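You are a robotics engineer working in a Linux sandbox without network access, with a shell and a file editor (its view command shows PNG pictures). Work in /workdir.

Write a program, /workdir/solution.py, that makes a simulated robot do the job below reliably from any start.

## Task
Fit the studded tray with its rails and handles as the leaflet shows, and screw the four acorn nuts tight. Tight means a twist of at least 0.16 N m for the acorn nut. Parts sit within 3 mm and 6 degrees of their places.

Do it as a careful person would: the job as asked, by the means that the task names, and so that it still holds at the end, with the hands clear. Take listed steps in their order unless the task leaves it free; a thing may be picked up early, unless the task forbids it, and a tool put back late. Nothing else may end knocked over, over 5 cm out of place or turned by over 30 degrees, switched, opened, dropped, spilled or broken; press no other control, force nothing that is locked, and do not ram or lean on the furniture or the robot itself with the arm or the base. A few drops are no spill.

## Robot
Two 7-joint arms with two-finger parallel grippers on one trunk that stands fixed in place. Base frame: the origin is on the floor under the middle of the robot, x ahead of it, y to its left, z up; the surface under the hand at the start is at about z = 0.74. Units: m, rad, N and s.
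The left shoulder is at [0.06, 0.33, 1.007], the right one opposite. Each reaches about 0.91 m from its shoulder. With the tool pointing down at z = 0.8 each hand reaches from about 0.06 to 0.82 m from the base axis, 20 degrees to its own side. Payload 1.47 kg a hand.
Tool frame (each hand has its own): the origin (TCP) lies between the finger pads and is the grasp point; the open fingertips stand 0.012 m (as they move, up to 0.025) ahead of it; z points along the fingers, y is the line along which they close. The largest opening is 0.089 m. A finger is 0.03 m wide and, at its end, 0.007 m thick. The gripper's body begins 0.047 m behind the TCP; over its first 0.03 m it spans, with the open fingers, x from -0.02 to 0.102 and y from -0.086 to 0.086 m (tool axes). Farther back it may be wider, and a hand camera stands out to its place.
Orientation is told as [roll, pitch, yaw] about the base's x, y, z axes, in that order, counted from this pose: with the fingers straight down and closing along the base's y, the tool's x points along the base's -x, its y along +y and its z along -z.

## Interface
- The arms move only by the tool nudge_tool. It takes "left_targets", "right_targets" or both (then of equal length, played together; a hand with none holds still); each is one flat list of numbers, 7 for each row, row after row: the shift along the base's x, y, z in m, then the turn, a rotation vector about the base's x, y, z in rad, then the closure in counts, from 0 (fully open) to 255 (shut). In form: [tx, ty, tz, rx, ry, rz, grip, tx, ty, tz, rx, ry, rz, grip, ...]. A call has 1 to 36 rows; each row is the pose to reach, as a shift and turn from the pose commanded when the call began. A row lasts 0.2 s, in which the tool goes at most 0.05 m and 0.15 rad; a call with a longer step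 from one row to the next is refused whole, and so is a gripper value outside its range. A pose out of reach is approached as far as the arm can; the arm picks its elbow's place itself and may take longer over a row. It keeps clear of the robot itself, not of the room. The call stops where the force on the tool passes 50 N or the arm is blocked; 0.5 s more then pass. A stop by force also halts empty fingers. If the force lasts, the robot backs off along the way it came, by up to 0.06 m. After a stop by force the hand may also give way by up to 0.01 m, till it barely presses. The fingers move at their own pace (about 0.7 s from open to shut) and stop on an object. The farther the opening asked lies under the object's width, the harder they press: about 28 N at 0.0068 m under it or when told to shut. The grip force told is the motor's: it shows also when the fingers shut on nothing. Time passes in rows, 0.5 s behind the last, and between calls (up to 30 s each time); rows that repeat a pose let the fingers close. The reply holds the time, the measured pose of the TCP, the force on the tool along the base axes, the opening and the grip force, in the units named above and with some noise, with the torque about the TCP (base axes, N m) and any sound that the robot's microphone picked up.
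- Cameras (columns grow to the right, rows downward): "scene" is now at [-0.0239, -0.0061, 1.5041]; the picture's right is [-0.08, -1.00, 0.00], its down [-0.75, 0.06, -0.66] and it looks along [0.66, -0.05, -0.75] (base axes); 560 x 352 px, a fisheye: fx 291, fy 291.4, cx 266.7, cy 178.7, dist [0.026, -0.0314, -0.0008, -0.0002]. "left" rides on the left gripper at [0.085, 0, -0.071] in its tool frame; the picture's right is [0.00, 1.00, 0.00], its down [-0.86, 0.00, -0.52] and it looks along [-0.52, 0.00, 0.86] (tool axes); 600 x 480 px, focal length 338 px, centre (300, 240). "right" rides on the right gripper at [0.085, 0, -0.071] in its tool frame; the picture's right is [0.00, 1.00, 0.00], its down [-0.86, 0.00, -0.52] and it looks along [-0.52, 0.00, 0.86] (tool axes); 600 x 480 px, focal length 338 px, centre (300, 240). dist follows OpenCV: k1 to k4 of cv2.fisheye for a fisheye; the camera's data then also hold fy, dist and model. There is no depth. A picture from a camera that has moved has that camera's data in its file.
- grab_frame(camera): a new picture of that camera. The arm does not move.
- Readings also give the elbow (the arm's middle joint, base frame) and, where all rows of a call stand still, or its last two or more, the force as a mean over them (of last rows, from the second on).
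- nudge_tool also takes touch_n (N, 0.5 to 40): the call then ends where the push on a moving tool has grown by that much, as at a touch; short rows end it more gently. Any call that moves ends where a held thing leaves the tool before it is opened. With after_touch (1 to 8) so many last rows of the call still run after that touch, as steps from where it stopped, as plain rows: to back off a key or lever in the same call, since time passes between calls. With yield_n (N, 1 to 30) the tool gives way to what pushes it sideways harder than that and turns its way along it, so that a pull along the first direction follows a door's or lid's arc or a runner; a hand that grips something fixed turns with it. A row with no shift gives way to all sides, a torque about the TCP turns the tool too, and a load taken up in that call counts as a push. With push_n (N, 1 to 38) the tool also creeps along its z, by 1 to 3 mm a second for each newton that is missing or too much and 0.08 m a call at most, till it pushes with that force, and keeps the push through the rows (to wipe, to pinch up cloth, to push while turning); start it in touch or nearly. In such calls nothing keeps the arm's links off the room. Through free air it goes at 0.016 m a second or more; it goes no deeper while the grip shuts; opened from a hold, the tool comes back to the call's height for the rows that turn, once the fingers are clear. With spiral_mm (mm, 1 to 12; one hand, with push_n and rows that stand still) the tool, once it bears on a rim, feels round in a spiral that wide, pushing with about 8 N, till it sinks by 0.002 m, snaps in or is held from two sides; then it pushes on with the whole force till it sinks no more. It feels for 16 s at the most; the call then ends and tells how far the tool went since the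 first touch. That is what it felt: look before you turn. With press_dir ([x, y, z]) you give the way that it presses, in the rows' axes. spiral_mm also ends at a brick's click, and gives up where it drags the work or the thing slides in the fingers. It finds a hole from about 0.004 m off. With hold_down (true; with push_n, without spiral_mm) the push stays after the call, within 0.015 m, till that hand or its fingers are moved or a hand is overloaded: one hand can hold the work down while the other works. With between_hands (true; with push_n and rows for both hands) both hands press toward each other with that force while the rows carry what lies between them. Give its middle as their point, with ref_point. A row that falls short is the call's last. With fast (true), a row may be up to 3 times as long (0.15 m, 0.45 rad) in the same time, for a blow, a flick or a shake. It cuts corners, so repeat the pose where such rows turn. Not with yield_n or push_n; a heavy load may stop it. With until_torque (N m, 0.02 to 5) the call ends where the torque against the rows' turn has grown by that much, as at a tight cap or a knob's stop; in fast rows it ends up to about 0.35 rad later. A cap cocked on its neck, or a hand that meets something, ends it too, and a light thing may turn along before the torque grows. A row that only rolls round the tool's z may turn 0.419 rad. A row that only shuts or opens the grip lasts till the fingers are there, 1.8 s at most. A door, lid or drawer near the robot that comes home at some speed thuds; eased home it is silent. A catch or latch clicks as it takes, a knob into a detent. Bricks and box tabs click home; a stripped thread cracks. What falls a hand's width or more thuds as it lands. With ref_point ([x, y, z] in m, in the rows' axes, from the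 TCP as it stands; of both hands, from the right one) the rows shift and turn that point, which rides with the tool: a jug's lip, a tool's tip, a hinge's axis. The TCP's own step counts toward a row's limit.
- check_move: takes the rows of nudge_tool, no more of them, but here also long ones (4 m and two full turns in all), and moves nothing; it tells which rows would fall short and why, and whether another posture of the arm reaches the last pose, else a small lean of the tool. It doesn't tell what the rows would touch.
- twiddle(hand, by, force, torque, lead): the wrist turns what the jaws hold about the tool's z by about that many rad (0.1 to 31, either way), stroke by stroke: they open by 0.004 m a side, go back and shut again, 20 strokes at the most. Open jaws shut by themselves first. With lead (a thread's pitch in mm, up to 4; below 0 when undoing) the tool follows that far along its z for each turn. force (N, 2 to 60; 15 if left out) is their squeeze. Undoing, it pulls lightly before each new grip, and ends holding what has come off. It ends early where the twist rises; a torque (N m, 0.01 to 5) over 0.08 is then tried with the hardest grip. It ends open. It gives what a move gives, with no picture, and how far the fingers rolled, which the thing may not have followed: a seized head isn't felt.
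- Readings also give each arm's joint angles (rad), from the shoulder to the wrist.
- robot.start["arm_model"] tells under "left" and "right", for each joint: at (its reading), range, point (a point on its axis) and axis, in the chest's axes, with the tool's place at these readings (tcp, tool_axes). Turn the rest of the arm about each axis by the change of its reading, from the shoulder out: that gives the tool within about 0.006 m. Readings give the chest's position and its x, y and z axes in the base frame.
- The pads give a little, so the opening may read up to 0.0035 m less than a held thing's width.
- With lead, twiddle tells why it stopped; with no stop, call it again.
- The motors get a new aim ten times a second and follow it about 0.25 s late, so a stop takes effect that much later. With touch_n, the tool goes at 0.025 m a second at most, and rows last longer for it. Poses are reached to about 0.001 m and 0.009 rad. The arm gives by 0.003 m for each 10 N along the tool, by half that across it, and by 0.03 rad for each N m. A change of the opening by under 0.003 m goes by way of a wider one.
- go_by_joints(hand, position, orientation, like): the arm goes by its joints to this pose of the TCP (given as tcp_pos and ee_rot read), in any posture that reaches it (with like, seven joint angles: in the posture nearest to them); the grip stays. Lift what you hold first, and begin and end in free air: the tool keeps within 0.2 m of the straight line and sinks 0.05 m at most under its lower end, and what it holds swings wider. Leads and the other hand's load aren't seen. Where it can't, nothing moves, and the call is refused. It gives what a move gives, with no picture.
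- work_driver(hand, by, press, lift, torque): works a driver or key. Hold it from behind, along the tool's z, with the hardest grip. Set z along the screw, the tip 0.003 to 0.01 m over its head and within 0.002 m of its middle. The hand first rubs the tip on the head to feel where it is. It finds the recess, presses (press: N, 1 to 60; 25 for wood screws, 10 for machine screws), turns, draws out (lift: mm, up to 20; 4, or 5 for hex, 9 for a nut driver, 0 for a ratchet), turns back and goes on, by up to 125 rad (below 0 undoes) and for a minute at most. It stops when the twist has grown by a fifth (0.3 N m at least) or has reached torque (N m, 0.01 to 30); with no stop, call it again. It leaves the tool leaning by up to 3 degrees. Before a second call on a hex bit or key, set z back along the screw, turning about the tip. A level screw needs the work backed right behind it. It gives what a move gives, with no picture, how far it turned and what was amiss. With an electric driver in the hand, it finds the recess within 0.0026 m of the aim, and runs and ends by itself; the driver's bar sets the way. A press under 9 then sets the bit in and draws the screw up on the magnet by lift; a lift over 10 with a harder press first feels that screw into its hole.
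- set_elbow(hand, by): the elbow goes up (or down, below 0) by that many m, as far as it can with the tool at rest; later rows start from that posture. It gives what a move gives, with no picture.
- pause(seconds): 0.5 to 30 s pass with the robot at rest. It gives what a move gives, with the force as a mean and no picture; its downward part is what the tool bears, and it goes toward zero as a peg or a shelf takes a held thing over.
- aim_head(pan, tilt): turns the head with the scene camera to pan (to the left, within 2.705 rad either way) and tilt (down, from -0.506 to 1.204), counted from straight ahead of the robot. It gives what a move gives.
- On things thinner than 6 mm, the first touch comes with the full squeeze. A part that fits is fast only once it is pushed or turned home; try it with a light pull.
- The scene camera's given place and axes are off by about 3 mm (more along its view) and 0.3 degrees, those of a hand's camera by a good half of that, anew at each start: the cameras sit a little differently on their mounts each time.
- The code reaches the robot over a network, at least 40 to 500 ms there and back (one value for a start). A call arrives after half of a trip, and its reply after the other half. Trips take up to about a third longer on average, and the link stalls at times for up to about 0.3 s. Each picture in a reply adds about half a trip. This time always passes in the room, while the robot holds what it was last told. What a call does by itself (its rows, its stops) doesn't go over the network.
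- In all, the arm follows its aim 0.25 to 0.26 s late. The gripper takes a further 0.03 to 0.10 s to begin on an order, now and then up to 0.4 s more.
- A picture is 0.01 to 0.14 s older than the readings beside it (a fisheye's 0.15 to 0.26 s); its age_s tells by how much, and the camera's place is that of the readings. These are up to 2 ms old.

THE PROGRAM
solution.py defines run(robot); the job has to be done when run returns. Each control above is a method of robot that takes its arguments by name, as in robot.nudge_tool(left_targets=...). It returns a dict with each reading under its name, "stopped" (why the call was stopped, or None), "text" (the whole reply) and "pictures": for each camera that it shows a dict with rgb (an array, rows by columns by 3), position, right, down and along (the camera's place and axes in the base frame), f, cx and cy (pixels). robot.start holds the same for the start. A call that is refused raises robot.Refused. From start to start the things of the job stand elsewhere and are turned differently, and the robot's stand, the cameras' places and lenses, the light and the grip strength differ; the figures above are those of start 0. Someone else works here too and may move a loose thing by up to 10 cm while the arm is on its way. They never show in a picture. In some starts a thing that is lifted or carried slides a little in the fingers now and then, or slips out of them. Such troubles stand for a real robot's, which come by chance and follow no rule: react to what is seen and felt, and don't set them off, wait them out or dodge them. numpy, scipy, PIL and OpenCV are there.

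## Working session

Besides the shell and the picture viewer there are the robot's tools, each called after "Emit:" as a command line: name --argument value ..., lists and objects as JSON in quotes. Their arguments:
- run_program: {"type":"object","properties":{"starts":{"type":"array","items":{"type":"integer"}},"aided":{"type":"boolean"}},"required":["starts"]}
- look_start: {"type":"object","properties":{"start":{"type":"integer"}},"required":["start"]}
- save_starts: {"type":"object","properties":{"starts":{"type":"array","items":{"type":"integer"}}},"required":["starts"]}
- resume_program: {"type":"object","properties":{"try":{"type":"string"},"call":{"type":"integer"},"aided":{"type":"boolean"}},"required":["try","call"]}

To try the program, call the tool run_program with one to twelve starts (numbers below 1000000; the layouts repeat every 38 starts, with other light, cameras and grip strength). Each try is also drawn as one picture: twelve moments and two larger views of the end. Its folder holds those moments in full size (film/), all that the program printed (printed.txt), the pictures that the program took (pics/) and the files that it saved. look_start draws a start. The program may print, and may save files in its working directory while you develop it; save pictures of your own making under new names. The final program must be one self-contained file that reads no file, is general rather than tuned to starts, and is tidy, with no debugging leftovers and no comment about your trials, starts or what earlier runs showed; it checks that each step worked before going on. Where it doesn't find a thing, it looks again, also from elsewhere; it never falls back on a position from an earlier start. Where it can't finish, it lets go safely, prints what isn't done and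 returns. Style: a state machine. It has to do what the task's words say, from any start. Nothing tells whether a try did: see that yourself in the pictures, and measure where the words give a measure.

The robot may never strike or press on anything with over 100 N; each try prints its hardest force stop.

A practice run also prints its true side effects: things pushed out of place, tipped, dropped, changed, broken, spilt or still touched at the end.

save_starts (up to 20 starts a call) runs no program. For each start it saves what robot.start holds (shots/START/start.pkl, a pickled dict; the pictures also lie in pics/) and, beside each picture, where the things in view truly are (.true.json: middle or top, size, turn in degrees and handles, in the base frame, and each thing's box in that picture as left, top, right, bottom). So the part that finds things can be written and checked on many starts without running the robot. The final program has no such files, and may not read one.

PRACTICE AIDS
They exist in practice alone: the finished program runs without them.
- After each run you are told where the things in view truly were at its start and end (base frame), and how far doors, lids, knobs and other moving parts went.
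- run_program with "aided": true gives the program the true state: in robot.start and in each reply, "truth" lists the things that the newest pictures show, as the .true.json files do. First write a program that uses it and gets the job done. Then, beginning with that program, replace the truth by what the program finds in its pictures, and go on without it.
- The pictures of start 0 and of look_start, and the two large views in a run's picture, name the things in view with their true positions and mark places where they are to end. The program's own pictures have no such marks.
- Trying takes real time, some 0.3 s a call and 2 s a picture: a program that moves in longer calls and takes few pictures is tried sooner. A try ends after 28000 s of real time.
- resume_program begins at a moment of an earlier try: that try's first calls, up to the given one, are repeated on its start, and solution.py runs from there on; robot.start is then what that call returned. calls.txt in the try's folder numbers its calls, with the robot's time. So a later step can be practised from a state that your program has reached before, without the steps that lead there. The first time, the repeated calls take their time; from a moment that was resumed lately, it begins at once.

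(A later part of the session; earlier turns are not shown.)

```bash
cd /workdir; grep -v -e kept -e '== choose' runs/017_start13/log.txt | cut -c1-210 | head -120
```

```text
== survey 0.0000 left
  board 0.5857 [0.517 0.076 0.752]
  calibrated 500 506 err -0.4 -0.8 0.0 tilt 0 [-0.3843  1.8389  0.6952  0.8956  0.3611 -2.246   0.5322 -0.0333 -0.3259] [ 0.5623  1.1304 -0.8821  2.2268 -3.0989  0.4157 -0.5201  0.0407 -1.1877]
  found baluster 0 0.71 [0.355  0.4315 0.754 ] err -1.0 -0.5 0.0 tilt 0
  found baluster 0 0.69 [0.4575 0.4115 0.754 ] err -0.5 0.5 0.0 tilt 0
  found baluster 0 0.73 [0.363  0.3655 0.766 ] err -1.0 0.5 0.0 tilt 0
  found baluster 0 0.68 [0.375 0.295 0.766] err -2.0 0.0 0.0 tilt 0
  found handle 0 0.40 [0.5053 0.2611 0.756 ] err -0.7 -0.9 0.0 tilt 0
  found handle 0 0.59 [ 0.3502 -0.0758  0.756 ] err -0.8 0.2 0.0 tilt 0
  found nut 0 0.74 [ 0.6505 -0.127   0.767 ] err -0.5 0.0 0.0 tilt 0
  found nut 0 0.72 [ 0.4195 -0.203   0.767 ] err 0.5 -1.0 0.0 tilt 0
  found nut 0 0.78 [ 0.566  -0.2255  0.767 ] err -0.0 -0.5 0.0 tilt 0
  found nut 0 0.74 [ 0.452  -0.2655  0.755 ] err -1.0 -0.5 0.0 tilt 0
  found rail 0 0.74 [0.6324 0.0742 0.764 ] err -0.6 0.2 0.0 tilt 0
  found rail 0 0.70 [0.6763 0.0744 0.764 ] err -0.7 -0.6 0.0 tilt 0
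== inspect 121.0000 left
  seen baluster 0 0.87 [0.3553 0.4318 0.754 ] err -0.7 -0.2 0.0 tilt 0 moved 0.4 3
  plan left 2.25 gap 0.0255 lean [0. 0.] held [ 0.  0. 20.] seat 3 [ 0.4139 -0.0485  0.777 ] 0
== pick 135.6000 left
  hover 0.78 [0. 0. 0.] pose [-0.496 -0.267  0.175  2.777  0.084  0.635 -0.916] ease 0.63
  gripped 0.0177 shift [ 0.4952 -0.      0.5134] [0.3 1.2 0.7]
== carry 162.4000 left
  held 0.70 0.71 fit [0.1864 1.     0.1666] true (array([ 0.5962, -0.2481, -0.2006]), 0) 0.0177 [-0.2 -0.6 -0.4] [ 0.051  0.405  0.836  2.    -0.384  0.901  0.707]
== slide_on 167.0000 left
   #90 nudge 175.0000 l [0.415, -0.0482, 0.7986] F [0.0, 0.5, 0.9] T [-0.04, -0.01, 0.04] w 0.0177 stopped in row 25 (left hand): touch; the commanded pose now lies on t  
  feel 0.0000 0.0000 off [-0.0337  0.3646] [1.0663 0.1646] depth 53.1 left -0.1 True
== confirm 176.1000 left
  tray 0 2 74 24 shift 0.19 err -0.3 -0.6 0.0 tilt 0
  confirm baluster 3 0.49 0.52 [ 1.   0.  -0.5] err -1.1 0.5 0.0 tilt 0
== inspect 184.5000 left
  seen baluster 0 0.87 [0.4575 0.4107 0.754 ] err -0.5 -0.3 0.0 tilt 0 moved 0.8 3
  plan left 2.32 gap 0.0255 lean [0. 0.] held [ 0.  0. 20.] seat 2 [ 0.5579 -0.047   0.777 ] 0
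== pick 200.4000 left
  hover 0.76 [ 0.3536 -0.3536  0.    ] pose [-0.216  0.042  0.017  2.459  0.002  0.641  2.154] ease 0.78
  gripped 0.0173 shift [0.3821 0.     0.4116] [-0.5 -1.2 -0.1]
== carry 220.1000 left
  held 0.76 0.76 fit [ 0.    0.25 -0.  ] true (array([ 0.7825, -0.2505, -0.008 ]), 1) 0.0173 [ 0.5 -0.2  0.2] [ 0.321  0.675  0.442  1.454 -0.298  1.08   0.827]
== slide_on 226.7000 left
   #124 nudge 233.8000 l [0.5587, -0.0466, 0.8493] F [-1.1, 0.3, -1.5] T [0.01, 0.08, 0.0] w 0.0173 stopped in row 4 (left hand): touch; the commanded pose now lies on th  
  feel 0.0000 0.0000 off [-0.203   0.4344] [0.697  0.4344] depth 2.3 left 50.7 True
   #133 nudge 244.0000 l [0.5566, -0.0471, 0.8324] F [0.6, -0.4, -1.2] T [-0.02, -0.01, -0.01] w 0.0173 stopped in row 12 (left hand): touch; the commanded pose now lies on t  
  feel 0.0015 0.0000 off [-2.803   0.0344] [-1.403  -0.0656] depth 19.2 left 33.8 True
   #134 nudge 247.8000 l [0.5564, -0.047, 0.7985] F [0.6, -1.0, 0.0] T [0.0, 0.0, 0.02] w 0.0173 stopped in row 16 (left hand): touch; the commanded pose now lies on t  
  on left -0.1 True
== confirm 248.9000 left
  tray 0 2 84 31 shift 0.54 err -0.8 -0.5 0.0 tilt 0
  confirm baluster 2 0.52 0.58 [-1.  -0.5 -2.5] err 0.9 0.0 0.0 tilt 0
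== inspect 255.4000 left
  seen baluster 0 0.85 [0.3637 0.3655 0.766 ] err -0.3 0.5 0.0 tilt 0 moved 0.7 3
  plan left 2.24 gap 0.0255 lean [-0.15  0.  ] held [ 0.  0. 20.] seat 0 [0.4113 0.1915 0.777 ] 0
== pick 272.7000 left
  hover 0.76 [0. 0. 0.] pose [ 0.185 -0.176 -0.271  2.656 -0.134  0.799 -0.241] ease 1.00
  gripped 0.0175 shift [0.4121 0.     1.1886] [-0.4  0.  -0.4]
== carry 288.4000 left
  held 0.75 0.75 fit [0. 0. 0.] true (array([-0.0278, -0.7779, -0.4935]), 0) 0.0175 [ 0.2  0.3 -0.4] [ 0.508 -0.089 -0.063  2.466 -0.195  0.838 -0.983]
== slide_on 292.0000 left
   #166 nudge 300.0000 l [0.4112, 0.1889, 0.85] F [-0.5, -0.1, -0.4] T [0.02, -0.02, 0.0] w 0.0175 stopped in row 5 (left hand): touch; the commanded pose now lies on th  
  feel 0.0000 0.0000 off [0.1093 0.0214] [-0.6907  0.2214] depth 2.2 left 50.8 True
   #175 nudge 311.2000 l [0.4108, 0.1892, 0.819] F [0.4, 0.3, -0.4] T [-0.02, 0.03, 0.02] w 0.0175 stopped in row 17 (left hand): touch; the commanded pose now lies on t  
  feel 0.0015 0.0000 off [-0.4907  1.1214] [-1.0907  0.5214] depth 33.2 left 19.8 True
   #176 nudge 314.2000 l [0.4118, 0.1886, 0.7988] F [0.6, 0.0, 0.6] T [0.01, 0.01, 0.03] w 0.0175 stopped in row 10 (left hand): touch; the commanded pose now lies on t  
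  on left -0.4 True
== confirm 315.2000 left
  tray 0 2 87 24 shift 0.51 err -0.8 -0.8 0.0 tilt 0
  confirm baluster 0 0.62 0.65 [-1.  0. -3.] err -0.7 0.5 0.0 tilt 0
== inspect 322.5000 left
  seen baluster 0 0.81 [0.3762 0.295  0.766 ] err -0.8 0.0 0.0 tilt 0 moved 1.2 3
  plan left 2.32 gap 0.0255 lean [0. 0.] held [ 0.  0. 20.] seat 1 [0.5553 0.193  0.777 ] 0
== pick 338.3000 left
  hover 0.75 [0. 0. 0.] pose [ 0.169 -0.237 -0.061  2.763 -0.026  0.616  0.389] ease 0.73
  gripped 0.0181 shift [0.4936 0.     0.6111] [0.6 0.3 0.2]
== carry 354.1000 left
  held 0.74 0.74 fit [0.  0.5 0. ] true (array([1.1153, 0.4635, 0.1032]), 0) 0.0181 [-0.2 -0.3 -0.2] [ 0.222  0.269  0.051  2.025 -0.016  0.845  1.07 ]
== slide_on 357.0000 left
   #209 nudge 365.7000 l [0.556, 0.1924, 0.8417] F [-0.9, -0.3, -0.4] T [0.02, 0.02, 0.0] w 0.0181 stopped in row 8 (left hand): touch; the commanded pose now lies on th  
  feel 0.0000 0.0000 off [ 0.7917 -0.1036] [ 0.4917 -0.2036] depth 10.1 left 42.9 True
   #210 nudge 370.2000 l [0.5562, 0.1921, 0.7987] F [-0.2, 0.2, -0.2] T [0.01, 0.02, -0.01] w 0.0181 stopped in row 19 (left hand): touch; the commanded pose now lies on t  
  on left -0.1 True
== confirm 371.3000 left
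  tray 0 2 93 30 shift 0.48 err -0.8 -0.9 0.0 tilt 0
  confirm baluster 1 0.59 0.62 [ 1. -1.  1.] err -1.7 -0.0 0.0 tilt 0
== inspect 377.8000 left
  seen rail 0 0.85 [0.6334 0.0734 0.764 ] err 0.4 -0.6 0.0 tilt 0 moved 1.2 3
  plan left 2.24 gap 0.0210 lean [0. 0.] held [ 4.  0. 20.] seat 5 [0.5566 0.073  0.795 ] 0
== pick 387.7000 left
  hover 0.89 [-1.     -0.0088  0.    ] pose [ 0.01   0.754  0.548  1.485 -0.431  1.021 -0.895] ease 1.00
  gripped 0.0120 shift [ 0.4373 -0.      0.5123] [ 0.4 -0.8 -0.3]
== carry 405.4000 left
  held 0.90 0.90 fit [-0.3797  0.     -0.3253] true (array([-1.9545, -0.6738, -1.1194]), 1) 0.0120 [-0.6  0.9 -0.7] [-0.08   0.513  0.641  1.806 -0.375  0.951 -0.838]
== slide_on 407.6000 left
   #244 nudge 418.0000 l [0.5571, 0.0769, 0.8155] F [0.2, -0.8, -0.3] T [0.04, -0.01, -0.01] w 0.0120 stopped in row 14 (left hand): touch; the commanded pose now lies on t  
  feel 0.0000 0.0000 off [ 0.3274 -0.6   ] [ 0.0274 -0.5   ] depth 26.2 left -1.2 True
== confirm 419.1000 left
  tray 0 2 89 32 shift 0.44 err -0.8 -0.5 0.0 tilt 0
  confirm rail 5 0.58 0.61 [1. 4. 1.] err -0.4 -1.0 0.0 tilt 0
== inspect 426.4000 left
  seen rail 0 0.83 [0.6772 0.0748 0.764 ] err 0.2 -0.2 0.0 tilt 0 moved 0.9 3
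  plan left 2.24 gap 0.0210 lean [0. 0.] held [-4.  0. 20.] seat 4 [0.4126 0.0715 0.795 ] 0
== pick 435.3000 left
  hover 0.88 [ 1.5043 -0.4868  0.    ] pose [ 0.417  0.806 -0.037  1.127  0.031  1.215 -1.187] ease 0.88
  gripped 0.0120 shift [-0.3412 -0.     -0.4886] [ 0.   1.8 -0.4]
== carry 451.1000 left
  held 0.84 0.88 fit [ 3.626  -0.      3.4427] true (array([-0.1653,  0.3816,  0.1096]), 0) 0.0120 [-0.6 -0.2 -1.5] [ 1.117  0.07  -0.496  2.335  0.054  0.745  2.166]
== slide_on 458.8000 left
   #278 nudge 467.2000 l [0.4126, 0.0756, 0.8334] F [-0.9, -0.3, -0.8] T [0.04, 0.01, 0.03] w 0.0120 stopped in row 7 (left hand): touch; the commanded pose now lies on th  
  feel 0.0000 0.0000 off [-0.4816  1.015 ] [-0.4816 -0.185 ] depth 7.3 left 17.7 True
   #279 nudge 469.2000 l [0.4129, 0.0755, 0.8232] F [-0.8, 0.7, -0.9] T [0.03, 0.03, 0.06] w 0.0120 stopped in row 6 (left hand): touch; the commanded pose now lies on th  
  on left 7.5 True
   #280 nudge 470.8000 l [0.4131, 0.0753, 0.8158] F [0.2, 0.5, -0.2] T [0.08, -0.03, 0.0] w 0.0120 stopped in row 5 (left hand): touch; the commanded pose now lies on th  
  on left 0.1 True
== confirm 471.9000 left
  tray 0 2 83 21 shift 0.34 err -0.6 -0.7 0.0 tilt 0
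  confirm rail 4 0.68 0.76 [-2. -1. -2.] err -0.4 0.5 0.0 tilt 0
== inspect 478.1000 left
  seen handle 0 0.69 [0.5057 0.2613 0.756 ] err -0.3 -0.7 0.0 tilt 0 moved 0.4 3
  plan left 2.49 gap 0.0235 lean [0. 0.] held [-8.   0.  56.5] seat 7 [ 0.4859 -0.0477  0.803 ] 0
== pick 493.6000 left
  hover 0.61 [0. 0. 0.] pose [ 0.096  0.134  0.056  2.253 -0.009  0.749  0.087] ease 1.00
  gripped 0.0159 shift [ 0.0698 -0.      1.1114] [ 0.5 -0.2 -0.1]
== carry 505.0000 left
```

```bash
cd /workdir && cat > lg.sh <<'EOF'
#!/bin/bash
# lg.sh RUN FROM_CLOCK TO_CLOCK [grep -v pattern]
awk -v a=$2 -v b=$3 '/^==/{t=$3} t>=a && t<=b' /workdir/runs/$1/log.txt | grep -v -e kept -e '== choose' -e "${4:-zzzz}" | sed -e 's/; the commanded.*//' -e 's/stopped in row/row/' -e 's/ ([a-z]* hand)//' -e 's/  */ /g' -e 's/0000 / /g' -e 's/array//' -e 's/\([0-9]\.[0-9][0-9][0-9][0-9]\)[0-9]*/\1/g' | cut -c1-200
EOF
chmod +x lg.sh; ./lg.sh 017_start13 505 800 'tray 0' | head -70; grep -m1 -o 'the commanded pose.*' runs/017_start13/calls.txt; grep -n '!!!!' -B1 runs/017_start0/log.txt | head -12 | cut -c1-150
```

```text
== carry 505. left
 held 0.53 0.53 fit [ 0.205 -0.25 0.1431] true (([ 0.1798, -0.2581, -1.015 ]), 1) 0.0159 [ 0.2 0.1 -1.2] [ 0.492 0.438 0.26 1.717 -0.131 1. 0.803]
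== slide_on 508.5000 left
 #310 nudge 515. l [0.4947, -0.0484, 0.8603] F [-0.4, -0.3, -0.5] T [0.03, -0.1, 0.01] w 0.0159 row 11: touch
 feel 0. 0. off [-0.4189 -0.1939] [ 0.3811 -0.6939] depth 18.5 left -1.5 True
== confirm 516. left
 confirm handle 7 0.59 0.63 [ 0.5 -0.5 -1.5] err -1.1 0.3 0.0 tilt 0
== inspect 522.1000 left
 seen handle 0 0.79 [ 0.3504 -0.076 0.756 ] err -0.6 -0.0 0.0 tilt 0 moved 0.4 3
 plan left 2.50 gap 0.0235 lean [0. 0.] held [ 8. 0. 56.5] seat 6 [0.4833 0.1922 0.803 ] 0
== pick 533. left
 hover 0.69 [ 0.4981 -0.0434 0. ] pose [ 0.45 0.264 0.506 2.114 -0.18 0.803 -0.59 ] ease 1.00
 gripped 0.0155 shift [-0.5463 -0. -0.485 ] [-0.5 1.3 0.2]
== carry 551.7000 left
 held 0.55 0.56 fit [ 0.2152 -0.25 0.1273] true (([ 0.0658, -0.3678, -0.181 ]), 2) 0.0155 [0.4 0.6 0. ] [0.052 0.002 0.262 2.288 0.003 0.848 0.325]
== slide_on 556. left
 #349 nudge 564.7000 l [0.4756, 0.1919, 0.8673] F [0.7, -1.0, -1.5] T [-0.06, -0.03, 0.01] w 0.0155 row 8: touch
 feel 0. 0. off [-0.4043 0.6817] [-0.8043 -0.2183] depth 9.9 left 7.1 True
 #350 nudge 566.5000 l [0.4764, 0.1915, 0.8605] F [0.7, -0.6, 0.7] T [-0.07, -0.05, 0.06] w 0.0155 row 5: touch
 on left 0.3 True
== confirm 567.5000 left
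 confirm handle 6 0.53 0.55 [-0.5 0.5 -1. ] err 0.3 -0.8 0.0 tilt 0
== inspect 578.3000 right
 seen nut 0 0.84 [ 0.6509 -0.1274 0.767 ] err -0.1 -0.4 0.0 tilt 0 moved 0.6 3
 plan right 1.42 gap 0.0330 lean [0. 0.] held [ 0. 0. 22.] seat 11 [ 0.4139 -0.0485 0.822 ] 0
== pick 590.3000 right
 hover 0.78 [0. 0. 0.] pose [-0.141 0.787 0.646 1.48 -0.518 1.051 -1.73 ] ease 1.00
 gripped 0.0248 shift [-0.1676 -0. -0.4251] [-0.8 -0.1 0.2]
== carry 604.9000 right
 held 0.73 0.73 fit [-0.1881 0.5 -0.1647] true (([-1.1278, -0.3463, 0.6954]), 1) 0.0248 [-0.5 -0.1 -0.9] [ 0.108 0.108 0.567 2.262 -0.086 0.787 0.721]
== start_nut 611.8000 right
 #385 nudge 620.5000 r [0.4136, -0.0487, 0.8508] F [1.7, 0.3, -3.2] T [0.02, 0.03, -0.01] w 0.0248 row 5: touch
 feel 0. 0. off [-0.2782 -0.4209] [ 0.1218 -0.3209] depth 2.1 left 0.4 True
 #386 nudge 621.6000 r [0.4137, -0.0486, 0.8508] F [-5.6, -3.3, 6.1] T [-0.08, 0.12, 0.03] w 0.0248 
 nut foot 0.8139
== screw 621.6000 right
 stroke 0 -0.60 [ 0.4142 -0.0486 0.8504] [-3.1 -3.2 6.3] [-0.13 0.1 0.02] 0.0248
!!!! screw nudge_tool was refused: row 2 steps farther than a row can; nothing moved
== recover 627.1000 right
== inspect 630.2000 right
 seen nut 0 0.86 [ 0.4188 -0.203 0.767 ] err -0.2 -1.0 0.0 tilt 0 moved 0.7 3
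 plan right 1.66 gap 0.0330 lean [0. 0.] held [ 0. 0. 22.] seat 10 [ 0.5579 -0.047 0.822 ] 0
== pick 643.8000 right
 hover 0.80 [0. 0. 0.] pose [ 0.099 -0.045 0.237 2.56 0.019 0.625 1.634] ease 0.82
 gripped 0.0243 shift [ 0.0305 0. -0.0261] [ 0.6 -1.1 0.7]
== carry 657.4000 right
 held 0.75 0.77 fit [-0.7531 1. -0.6579] true (([-1.3508, 0.1404, -0.1048]), 0) 0.0243 [ 0.3 -0.1 -0.7] [ 0.222 0.476 0.342 1.754 -0.195 0.944 0.639]
== start_nut 661.5000 right
 #411 nudge 666.8000 r [0.5569, -0.047, 0.8503] F [-0.5, -0.3, 0.4] T [-0.02, 0.04, 0.01] w 0.0243 row 5: touch
 feel 0. 0. off [-0.3078 0.1738] [-0.4078 -0.0262] depth 3.0 left -0.5 True
 #412 nudge 667.8000 r [0.5568, -0.0472, 0.8503] F [1.8, -0.5, 2.1] T [-0.13, 0.0, -0.02] w 0.0243 
 nut foot 0.8130
== screw 667.8000 right
 stroke 0 -0.60 [ 0.5575 -0.0477 0.8502] [-1.6 -2.6 4.5] [-0.01 -0.01 0.03] 0.0243
!!!! screw nudge_tool was refused: row 2 steps farther than a row can; nothing moved
== recover 673.2000 right
== inspect 675.8000 right
 seen nut 0 0.87 [ 0.5657 -0.2255 0.767 ] err -0.3 -0.5 0.0 tilt 0 moved 0.3 3
 plan right 1.99 gap 0.0330 lean [0. 0.] held [ 0. 0. 22.] seat 8 [0.4113 0.1915 0.822 ] 0
== pick 689.6000 right
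 hover 0.81 [0.3536 0.3536 0. ] pose [ 0.03 0.342 0.182 2.04 -0.084 0.768 -2.1 ] ease 1.00
 gripped 0.0251 shift [ 0.1198 -0. -0.4263] [-0.1 0.1 0.5]
== carry 704.6000 right
 held 0.76 0.77 fit [0.3763 0.5 0.3293] true (([ 0.2036, -0.0431, 0.399 ]), 0) 0.0251 [ 0.1 0.2 -1. ] [ 0.855 0.641 0.161 1.456 -0.101 1.054 1.021]
== start_nut 711.3000 right
 #445 nudge 720.2000 r [0.4107, 0.1914, 0.85] F [-0.1, -0.5, -0.6] T [-0.01, 0.04, 0.0] w 0.0251 row 5: touch
 feel 0. 0. off [0.7889 0.0573] [-0.0111 -0.0427] depth 2.9 left -0.4 True
 #446 nudge 721.2000 r [0.4107, 0.1914, 0.85] F [-2.2, -4.6, 3.8] T [-0.08, 0.05, -0.02] w 0.0251 
 nut foot 0.8131
== screw 721.2000 right
148-  feel -0.0030 0.0000 off [-0.7158 -2.8775] [ 0.1842 -2.5775] depth 1.0 left 24.0 True
149:!!!! slide_on the rail does not find its stud
--
191-  on left 15.9 True
192:!!!! slide_on the rail does not come to rest on its seat
--
203-  kept 030_inspect call 421
204:!!!! inspect the rail is not where it was
--
223-  kept 032_inspect call 468
224:!!!! inspect no hand can get at the rail
--
```

```bash
cd /workdir; cat build.sh; wc -l src/*.py; cat src/f_job.py
```

```text
#!/bin/bash
# ./build.sh dev : with logging;  ./build.sh : final
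cd /workdir
if [ "$1" = dev ]; then cat src/[a-z]_*.py src/dev.py $2 > solution.py; else cat src/[a-z]_*.py | grep -v '#DEV$' > solution.py; fi
python -m py_compile solution.py && wc -l solution.py
  189 src/a_geometry.py
  400 src/b_vision.py
  145 src/c_arm.py
   27 src/collect.py
  160 src/core.py
   87 src/d_terrain.py
   39 src/dev.py
  153 src/e_planner.py
  380 src/f_job.py
   14 src/test1.py
 1594 total


# ---------------------------------------------------------------- the job

SURVEY = [(0.3, (0, 0.4)), (0.25, (0.4, 0)), (0.2, (0, 0)), (0.25, (-0.45, 0)), (0.25, (0, -0.45)), (0, (0, 0.2))]
HEAD_POSES = [(0.0, 0.95), (0.3, 0.8), (-0.3, 1.1)]
NUDGES = np.array([(0, 0), (1.5, 0), (-1.5, 0), (0, 1.5), (0, -1.5), (3, 0), (-3, 0)]) * MM
TIGHT = 0.24
BACK_OFF = 0.025


class Job:
    """A state machine: each state is a method that does one step, checks it and returns the next state."""

    def __init__(self, robot):
        self.link = Link(robot)
        self.arms = [Arm(self.link, 'left'), Arm(self.link, 'right')]
        self.board = self.tray = self.part = self.plan = self.held = None
        self.clutter = np.full(SPACE.size[::-1], TABLE, np.float32)
        self.loose, self.views, self.filled = [], [], []
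        self.surveys, self.setbacks, self.calibrated, self.stale = 0, collections.Counter(), False, True

    def run(self):
        state = self.choose
        while state:
            note('==', state.__name__, self.link.state['clock'], self.arm.name)  #DEV
            try:
                state = state()
            except Trouble as trouble:
                print(f'{state.__name__}: {trouble}')
                note('!!!!', state.__name__, trouble)  #DEV
                self.setbacks[self.due] += 1
                state = self.finish if state == self.recover else self.recover
            dump(self)  #DEV

    # ------------------------------------------------------------ what is known

    @property
    def arm(self):
        return self.arms[0]

    @property
    def due(self):
        """The kind of part that the leaflet asks for next."""
        return next((seat.kind for k, seat in enumerate(SEATS) if k not in self.filled), None)

    def seated(self, seats):
        return [SEATS[k].carried(self.tray.p, self.tray.R) for k in seats]

    def terrain(self):
        things = [thing for thing in (self.board, self.tray) if thing] + self.seated(self.filled)
        return Terrain(self.clutter, things + self.loose)

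    def plan_for(self, part):
        seats = [k for k, seat in enumerate(SEATS) if seat.kind == part.kind == self.due and k not in self.filled]
        return plan_step(part, seats, self.board, self.tray, self.arms, self.terrain(), 0.01 + 0.15 * self.setbacks[self.due])

    def whole_terrain(self):
        self.loose.append(self.part)
        terrain = self.terrain()
        self.loose.pop()
        return terrain

    # ------------------------------------------------------------ moves that several states share

    def park(self, arm):
        self.terrain().travel(arm, *arm.parking)

    def use(self, arm):
        if arm is not self.arm:
            self.park(self.arm)
            self.arms.reverse()

    def withdraw(self):
        """Backs the open fingers away along themselves, then rises above everything."""
        arm = self.arm
        back = arm.p - BACK_OFF * arm.R[:, 2]
        rise = max(0.005 - self.terrain().headroom(back, arm.R, arm.OPEN), 0.005)
        arm.go((back, arm.R), (back + rise * UP, arm.R))

    def see(self, terrain, target, distance, dislike):
        """A list with a view of the target, empty if the hand has no place to see it from."""
        self.arm.gap = self.arm.OPEN
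        pose = terrain.viewpoint(self.arm, target, distance, dislike)
        if pose is None:
            return []
        terrain.travel(self.arm, *pose)
        return [self.arm.look()]

    def see_around(self, terrain, targets, distance, slant):
        """Views of the targets, each from another side."""
        views, sides = [], []

        def dislike(back, _):
            nearest = np.min([angle_between(back, side) for side in sides + [-UP]], axis=0)
            return 50 * abs(angle_between(back, UP) - slant) + 80 * np.maximum(1.4 * slant - nearest, 0)

        for target in targets:
            views += self.see(terrain, target, distance, dislike)
            sides += [unit(view.position - target) for view in views[-1:]]
        return views

    def track_tray(self, views):
        """Checks the tray's pose in the views, and takes it anew from more views if it has shifted."""
        for more in (0, 3):
            targets = [self.tray.p + 0.04 * (-1) ** k * self.tray.R[:, 0] for k in range(more)]
            views = views + self.see_around(self.terrain(), targets, 0.23, 0.3)
            sightings = [(view, *sight_tray(view.without(self.seated(self.filled)), self.tray)) for view in views]
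            sightings = [sighting for sighting in sightings if sighting[1].score >= 15]
            if sightings:
                tray = fit_rings([(view, marks) for view, _, marks in sightings], sightings[0][1])
                shift = np.linalg.norm(self.tray.local(STUDS @ tray.R.T + tray.p) - STUDS, axis=1).max()
                note('  tray', more, len(sightings), tray.score, tray.cover, 'shift %.2f' % (shift / MM), error(tray))  #DEV
                if tray.score >= 30 and tray.cover >= 6 and (more or shift < 0.6 * MM):
                    self.tray = tray if more else self.tray
                    return
        self.stale = True
        raise Trouble('the tray is not where it was')

    # ------------------------------------------------------------ states

    def choose(self):
        """Takes up the next part that is due."""
        if not self.due or self.setbacks[self.due] > 12:
            return self.finish
        self.part = next((part for part in self.loose if part.kind == self.due), None)
        if self.stale or not self.part:
            self.part = None
            return self.survey
        self.loose.remove(self.part)
        plan = self.plan_for(self.part)
        self.use(plan.arm if plan else max(self.arms, key=lambda arm: arm.side * self.part.p[1]))
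        return self.inspect

    def survey(self):
        """Finds the board, the tray, the things around them and the loose parts; each survey looks from other places."""
        self.surveys += 1
        for arm in self.arms:
            self.park(arm)
        pan, tilt = HEAD_POSES[(self.surveys - 1) % len(HEAD_POSES)]
        self.link.call('aim_head', pan=pan, tilt=tilt)
        scene = View(self.link.call('grab_frame', camera='scene')['pictures']['scene'])
        board = find_slab([scene], Grid((0.6, 0), (0.45, 0.7), 5 * MM), 'board', FELT)
        note('  board', board.cover, board.p)  #DEV
        if board.cover < 0.15:
            raise Trouble('the board is not in sight')
        views, sightings, terrain = [], [], self.terrain()
        for arm in list(self.arms):
            self.use(arm)
            for y, (ahead, aside) in SURVEY:
                wish = turn(UP * (self.surveys - 1)) @ unit([ahead, aside * arm.side, 1])
                views += self.see(terrain, board.p + [0, y * arm.side, 0], 0.38, lambda back, _: 100 * angle_between(back, wish))
            tray = find_slab(views, Grid(board.p, (0.24, 0.4), 4 * MM), 'tray', TRAY_FLOOR)
            if self.tray and tray.R[:, 0] @ self.tray.R[:, 0] < 0:
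                tray = tray.moved(0, np.pi * UP)
            for k, wish in enumerate(() if self.calibrated else np.linspace(-2, 2, 6) * arm.side):
                for view in self.see(terrain, tray.p + 0.05 * (-1) ** k * tray.R[:, 0], 0.23, lambda back, twist:
                                     30 * abs(twist - wish) + 30 * abs(angle_between(back, UP) - 0.44 * (k % 3 == 1))):
                    sightings.append((view, sight_tray(view, tray)[1]))
        if not self.calibrated:
            tray = fit_rings(sightings, tray, self.arms)
            note('  calibrated', tray.score, sum(len(marks) for _, marks in sightings), error(tray), *[arm.mount * 1000 for arm in self.arms])  #DEV
            if tray.score < max(200, 0.8 * sum(len(marks) for _, marks in sightings)):
                for arm in self.arms:
                    arm.mount = np.zeros(9)
                raise Trouble('the cameras do not agree on the tray')
            for view in views:
                view.place(view.arm.mount)
        self.tray, self.calibrated = tray, True
        self.board = Match(views, board, 0.02, len(views)).fit(board, LEVEL, [UP], (4, 2, 1, 0.5))
        self.board.R = self.board.R @ turn(UP * np.pi * (self.board.R[0, 0] < 0))
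        self.clutter = find_clutter(views, self.board)
        self.loose = find_parts(views, self.board, self.tray, self.clutter, self.seated(self.filled))
        self.loose.sort(key=lambda part: (part.cover < 0.3, -round(part.tilt), part.p[0] if part.kind == 'rail' else -part.p[1]))
        for part in self.loose: note('  found', part.kind, round(np.degrees(part.tilt)), '%.2f' % part.cover, part.p, error(part))  #DEV
        keep('survey', views)  #DEV
        if not sightings:
            self.track_tray([])
        self.stale = False
        if not any(part.kind == self.due for part in self.loose):
            raise Trouble(f'no loose {self.due} is in sight')
        return self.choose

    def inspect(self):
        """Looks at the part from close by, to tell what it is and just how it lies."""
        guess = self.part
        reach = {'rail': 0.07, 'handle': 0.03}.get(guess.kind, 0)
        targets = [guess.p + k * reach * guess.R[:, 0] for k in (1, 0, -1)]
        views = self.see_around(self.whole_terrain(), targets, 0.2, 0.7 if guess.kind in SMALL else 0.45)
        self.views = [view.without(self.loose + self.seated(self.filled)) for view in views]
        part = recognise(self.views, guess, levels_under(guess, self.board, self.tray), (1.5, 0.7, 0.3))
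        note('  seen', part.kind, round(np.degrees(part.tilt)), '%.2f' % part.cover, part.p, error(part), 'moved %.1f' % (apart(part.p, guess.p) / MM), len(views))  #DEV
        keep('inspect', views, part=(part.kind, part.p, part.R))  #DEV
        if len(views) < 2 or part.cover < 0.35 or not plausible(part, self.views):
            self.part, self.stale = None, len(self.loose) + len(self.filled) < len(SEATS)
            raise Trouble(f'the {guess.kind} is not where it was')
        self.part = part
        if part.kind != self.due or apart(part.p, guess.p) > 0.015:
            self.loose.insert(0, part)
            raise Trouble(f'the {guess.kind} needs another look')
        self.plan = self.plan_for(part)
        if not self.plan:
            raise Trouble(f'no hand can get at the {part.kind}')
        note('  plan', self.plan.arm.name, '%.2f' % self.plan.merit, 'gap', self.plan.gap, 'lean', np.array(self.plan.grip.lean), 'held', self.plan.grip.held.p / MM, 'seat', self.plan.goal.seat, self.plan.goal.thing.p, round(np.degrees(self.plan.goal.thing.tilt)))  #DEV
        return self.pick

    def pick(self):
        """Takes a last look from above the part, goes down round it and grips it."""
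        plan, terrain = self.plan, self.whole_terrain()
        self.use(plan.arm)
        arm, (p, R) = plan.arm, plan.grip.held.frame_at(plan.source)
        back = p - BACK_OFF * R[:, 2]
        terrain.travel(arm, back + max(0.005 - terrain.headroom(back, R, arm.OPEN), 0.01) * UP, R)
        view = arm.look().without(self.loose + self.seated(self.filled))
        keep('hover', [view], part=(self.part.kind, self.part.p, self.part.R))  #DEV
        now = Match([view], self.part, 0.015).fit(self.part, LEVEL, [], (2, 1, 0.5))
        note('  hover %.2f' % now.cover, (now.p - self.part.p) @ R / MM, 'pose', arm.reading('joint angles'), 'ease %.2f' % arm.ease(p, R))  #DEV
        if now.cover < 0.2 or apart(now.p, self.part.p) > 3 * MM:
            raise Trouble(f'the {self.part.kind} has moved')
        arm.grip(plan.gap)
        for place in back, p:
            if arm.creep(place, R, 3) and np.linalg.norm(arm.p - p) > 3 * MM:
                raise Trouble('something is in the way of the fingers')
            arm.settle(place, R, 0.8 * MM)
        shift = (p - arm.p) @ arm.R * [1, 0, 1]
        arm.grip(max(plan.grip.width - 0.011, 0))
        note('  gripped', arm.width, 'shift', shift / MM, arm.reading('contact_force'))  #DEV
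        if abs(arm.width - plan.grip.width) > 1 * MM + 0.13 * plan.grip.width:
            raise Trouble(f'the fingers did not get the {self.part.kind}')
        self.held, self.part = plan.grip.held.moved(shift), None
        return self.carry

    def carry(self):
        """Brings the part to just above its goal."""
        arm, goal = self.arm, self.plan.goal
        p, R = self.held.frame_at(goal.thing)
        rise = 0.012 if goal.seat is None else STUD_TOP + 0.008 - goal.thing.foot
        self.terrain().travel(arm, p + rise * UP, R, [skin(self.held.solid(), 8 * MM)])
        view = arm.look()  #DEV
        keep('held', [view], part=(self.held.kind, self.held.p, self.held.R))  #DEV
        log_held(self, view)  #DEV
        if not arm.holding:
            raise Trouble(f'the {self.held.kind} has left the fingers')
        return self.set_down if goal.seat is None else self.start_nut if self.held.kind == 'nut' else self.slide_on

    def set_down(self):
        """Lowers the part till it touches the felt, and lets go."""
        arm, goal = self.arm, self.plan.goal.thing
        arm.lower(self.held.frame_at(goal)[0][2] - 0.008, 2.5)
        part = self.held.carried(arm.p, arm.R)
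        note('  set down', (part.p - goal.p) / MM)  #DEV
        self.let_go()
        self.loose.insert(0, part if part.tilt > 0.5 or part.kind not in SMALL else Thing(part.kind, part.p))
        self.setbacks[self.due] += 0.5
        self.withdraw()
        return self.choose

    def let_go(self):
        self.arm.grip(self.plan.gap)
        self.held = None

    def feel_for_studs(self, p, R, depth):
        """Lowers the part toward the hand's pose p, trying a little to the side while it lands on top of a stud."""
        arm = self.arm
        top = p[2] + STUD_TOP - self.held.carried(p, R).foot
        along = unit(np.cross(R[:, 1], UP))
        for ahead, aside in NUDGES:
            arm.settle(np.append(p[:2], top + 0.005) + ahead * along + aside * np.cross(UP, along), R)
            start = arm.p  #DEV
            touched = arm.lower(p[2] - 0.004, 3, 2.5 * MM)
            note('  feel', ahead, aside, 'off', (start - p)[:2] / MM, (arm.p - p)[:2] / MM, 'depth %.1f' % ((top - arm.p[2]) / MM), 'left %.1f' % ((arm.p[2] - p[2]) / MM), touched)  #DEV
            if top - arm.p[2] > depth:
                return touched
            arm.go((arm.p + 0.005 * UP, R))
        raise Trouble(f'the {self.held.kind} does not find its stud')

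    def slide_on(self):
        """Slides a baluster, rail or handle down its studs and lets it go there."""
        arm, goal = self.arm, self.plan.goal
        p, R = self.held.frame_at(goal.thing)
        touched = self.feel_for_studs(p, R, 4 * MM)
        for _ in range(5):
            if arm.p[2] - p[2] > 2 * MM:
                touched = arm.lower(p[2] - 0.004, 4, 2.5 * MM)
                note('  on', 'left %.1f' % ((arm.p[2] - p[2]) / MM), touched)  #DEV
        if self.held.kind == 'baluster':
            home = self.held.carried(arm.p, arm.R).foot < STUD_TOP - 0.015
        else:
            home = touched and arm.p[2] - p[2] < 3 * MM
        if not home:
            raise Trouble(f'the {self.held.kind} does not come to rest on its seat')
        self.let_go()
        return self.confirm

    def start_nut(self):
        """Seats the nut on the tip of its stud."""
        p, R = self.held.frame_at(self.plan.goal.thing.moved(6.5 * MM * UP, SWING * UP))
        if not self.feel_for_studs(p, R, 1.3 * MM):
            raise Trouble('the nut does not meet its stud')
        self.arm.play([(self.arm.p, self.arm.R)] * 2, push_n=4)
        note('  nut foot %.4f' % self.held.carried(self.arm.p, self.arm.R).foot)  #DEV
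        self.held = None
        return self.screw

    def screw(self):
        """Turns the nut in strokes that stay clear of the handle's leg, till it stops the wrist twice running."""
        arm, stops = self.arm, 0
        tight, middle = self.plan.grip.held.frame_at(self.plan.goal.thing)
        shut, rows = arm.gap, 3 if middle[2, 2] < -0.999 else 9

        def stroke_to(swing, z):
            p, R = arm.p, arm.R
            axis, angle = p + R @ self.plan.grip.held.p, swing - rotvec(R @ middle.T)[2]
            turns = [turn(angle * s * UP) for s in np.arange(1, rows + 1) / rows]
            return [(axis + T @ (p - axis) + (z - p[2]) * UP, T @ R) for T in turns]

        for stroke in range(60):
            stopped = arm.play(stroke_to(-SWING, arm.p[2] - 0.2 * MM), until_torque=TIGHT)
            swing = rotvec(arm.R @ middle.T)[2]
            note('  stroke', stroke, '%.2f' % swing, arm.p, arm.reading('contact_force'), arm.reading('wrist_torque'), arm.width) if stroke % 6 == 0 or stopped else 0  #DEV
            if stopped and 'torque' not in stopped:
                raise Trouble(f'the stroke was stopped: {stopped}')
            stops = stops + 1 if stopped else 0
            if stops >= 2 and swing > -SWING / 2:
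                arm.grip(0.031)
                return self.confirm
            back = stroke_to(SWING, tight[2] + max(7.5 - 0.3 * stroke, 0.5) * MM)
            arm.play([(arm.p, arm.R)] + back + back[-1:], [0.031] * (rows + 1) + [shut])
            if not arm.holding:
                raise Trouble('the nut is no longer on its stud')
        raise Trouble('the nut does not get tight')

    def confirm(self):
        """Looks whether the part sits on its seat and the tray is still in place."""
        seat = self.plan.goal.seat
        self.filled.append(seat)
        self.withdraw()
        thing, = self.seated([seat])
        views = self.see_around(self.terrain(), [(thing.p + self.tray.p) / 2] * 2, 0.23, 0.45)
        self.track_tray(views)
        thing, = self.seated([seat])
        match = Match(views, thing, 0.015)
        fit = match.fit(thing, LEVEL + [UP], [], (2, 1, 0.5))
        note('  confirm', thing.kind, seat, '%.2f %.2f' % (thing.cover, fit.cover), (fit.p - thing.p) / MM, error(thing))  #DEV
        keep('confirm', views, part=(thing.kind, thing.p, thing.R))  #DEV
        if thing.cover < 0.2:
            self.filled.remove(seat)
            self.stale = True
            raise Trouble(f'the {thing.kind} is not on its seat')
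        return self.choose

    def recover(self):
        """Puts down what the hand still holds, or else frees the hand, and starts over with the part that is due."""
        arm = self.arm
        if self.held and arm.holding:
            if self.plan.goal.thing is self.plan.source:
                arm.lower(TABLE + 0.02, 2.5)
            else:
                self.plan = self.plan._replace(goal=Goal(self.plan.source, 0, None))
                return self.carry
        if self.part and self.part not in self.loose:
            self.loose.append(self.part)
        self.stale |= bool(self.held)
        self.part = self.held = None
        if arm.gap < arm.OPEN:
            arm.grip(arm.width + 8 * MM)
            self.withdraw()
        return self.choose

    def finish(self):
        """Takes the hands away and tells what is left to do."""
        for arm in self.arms:
            with contextlib.suppress(Trouble):
                self.park(arm)
        missing = collections.Counter(seat.kind for k, seat in enumerate(SEATS) if k not in self.filled)
        print('Not fitted: ' + ', '.join(f'{count} x {kind}' for kind, count in missing.items()) if missing else 'The tray is done.')


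def run(robot):
    Job(robot).run()
```

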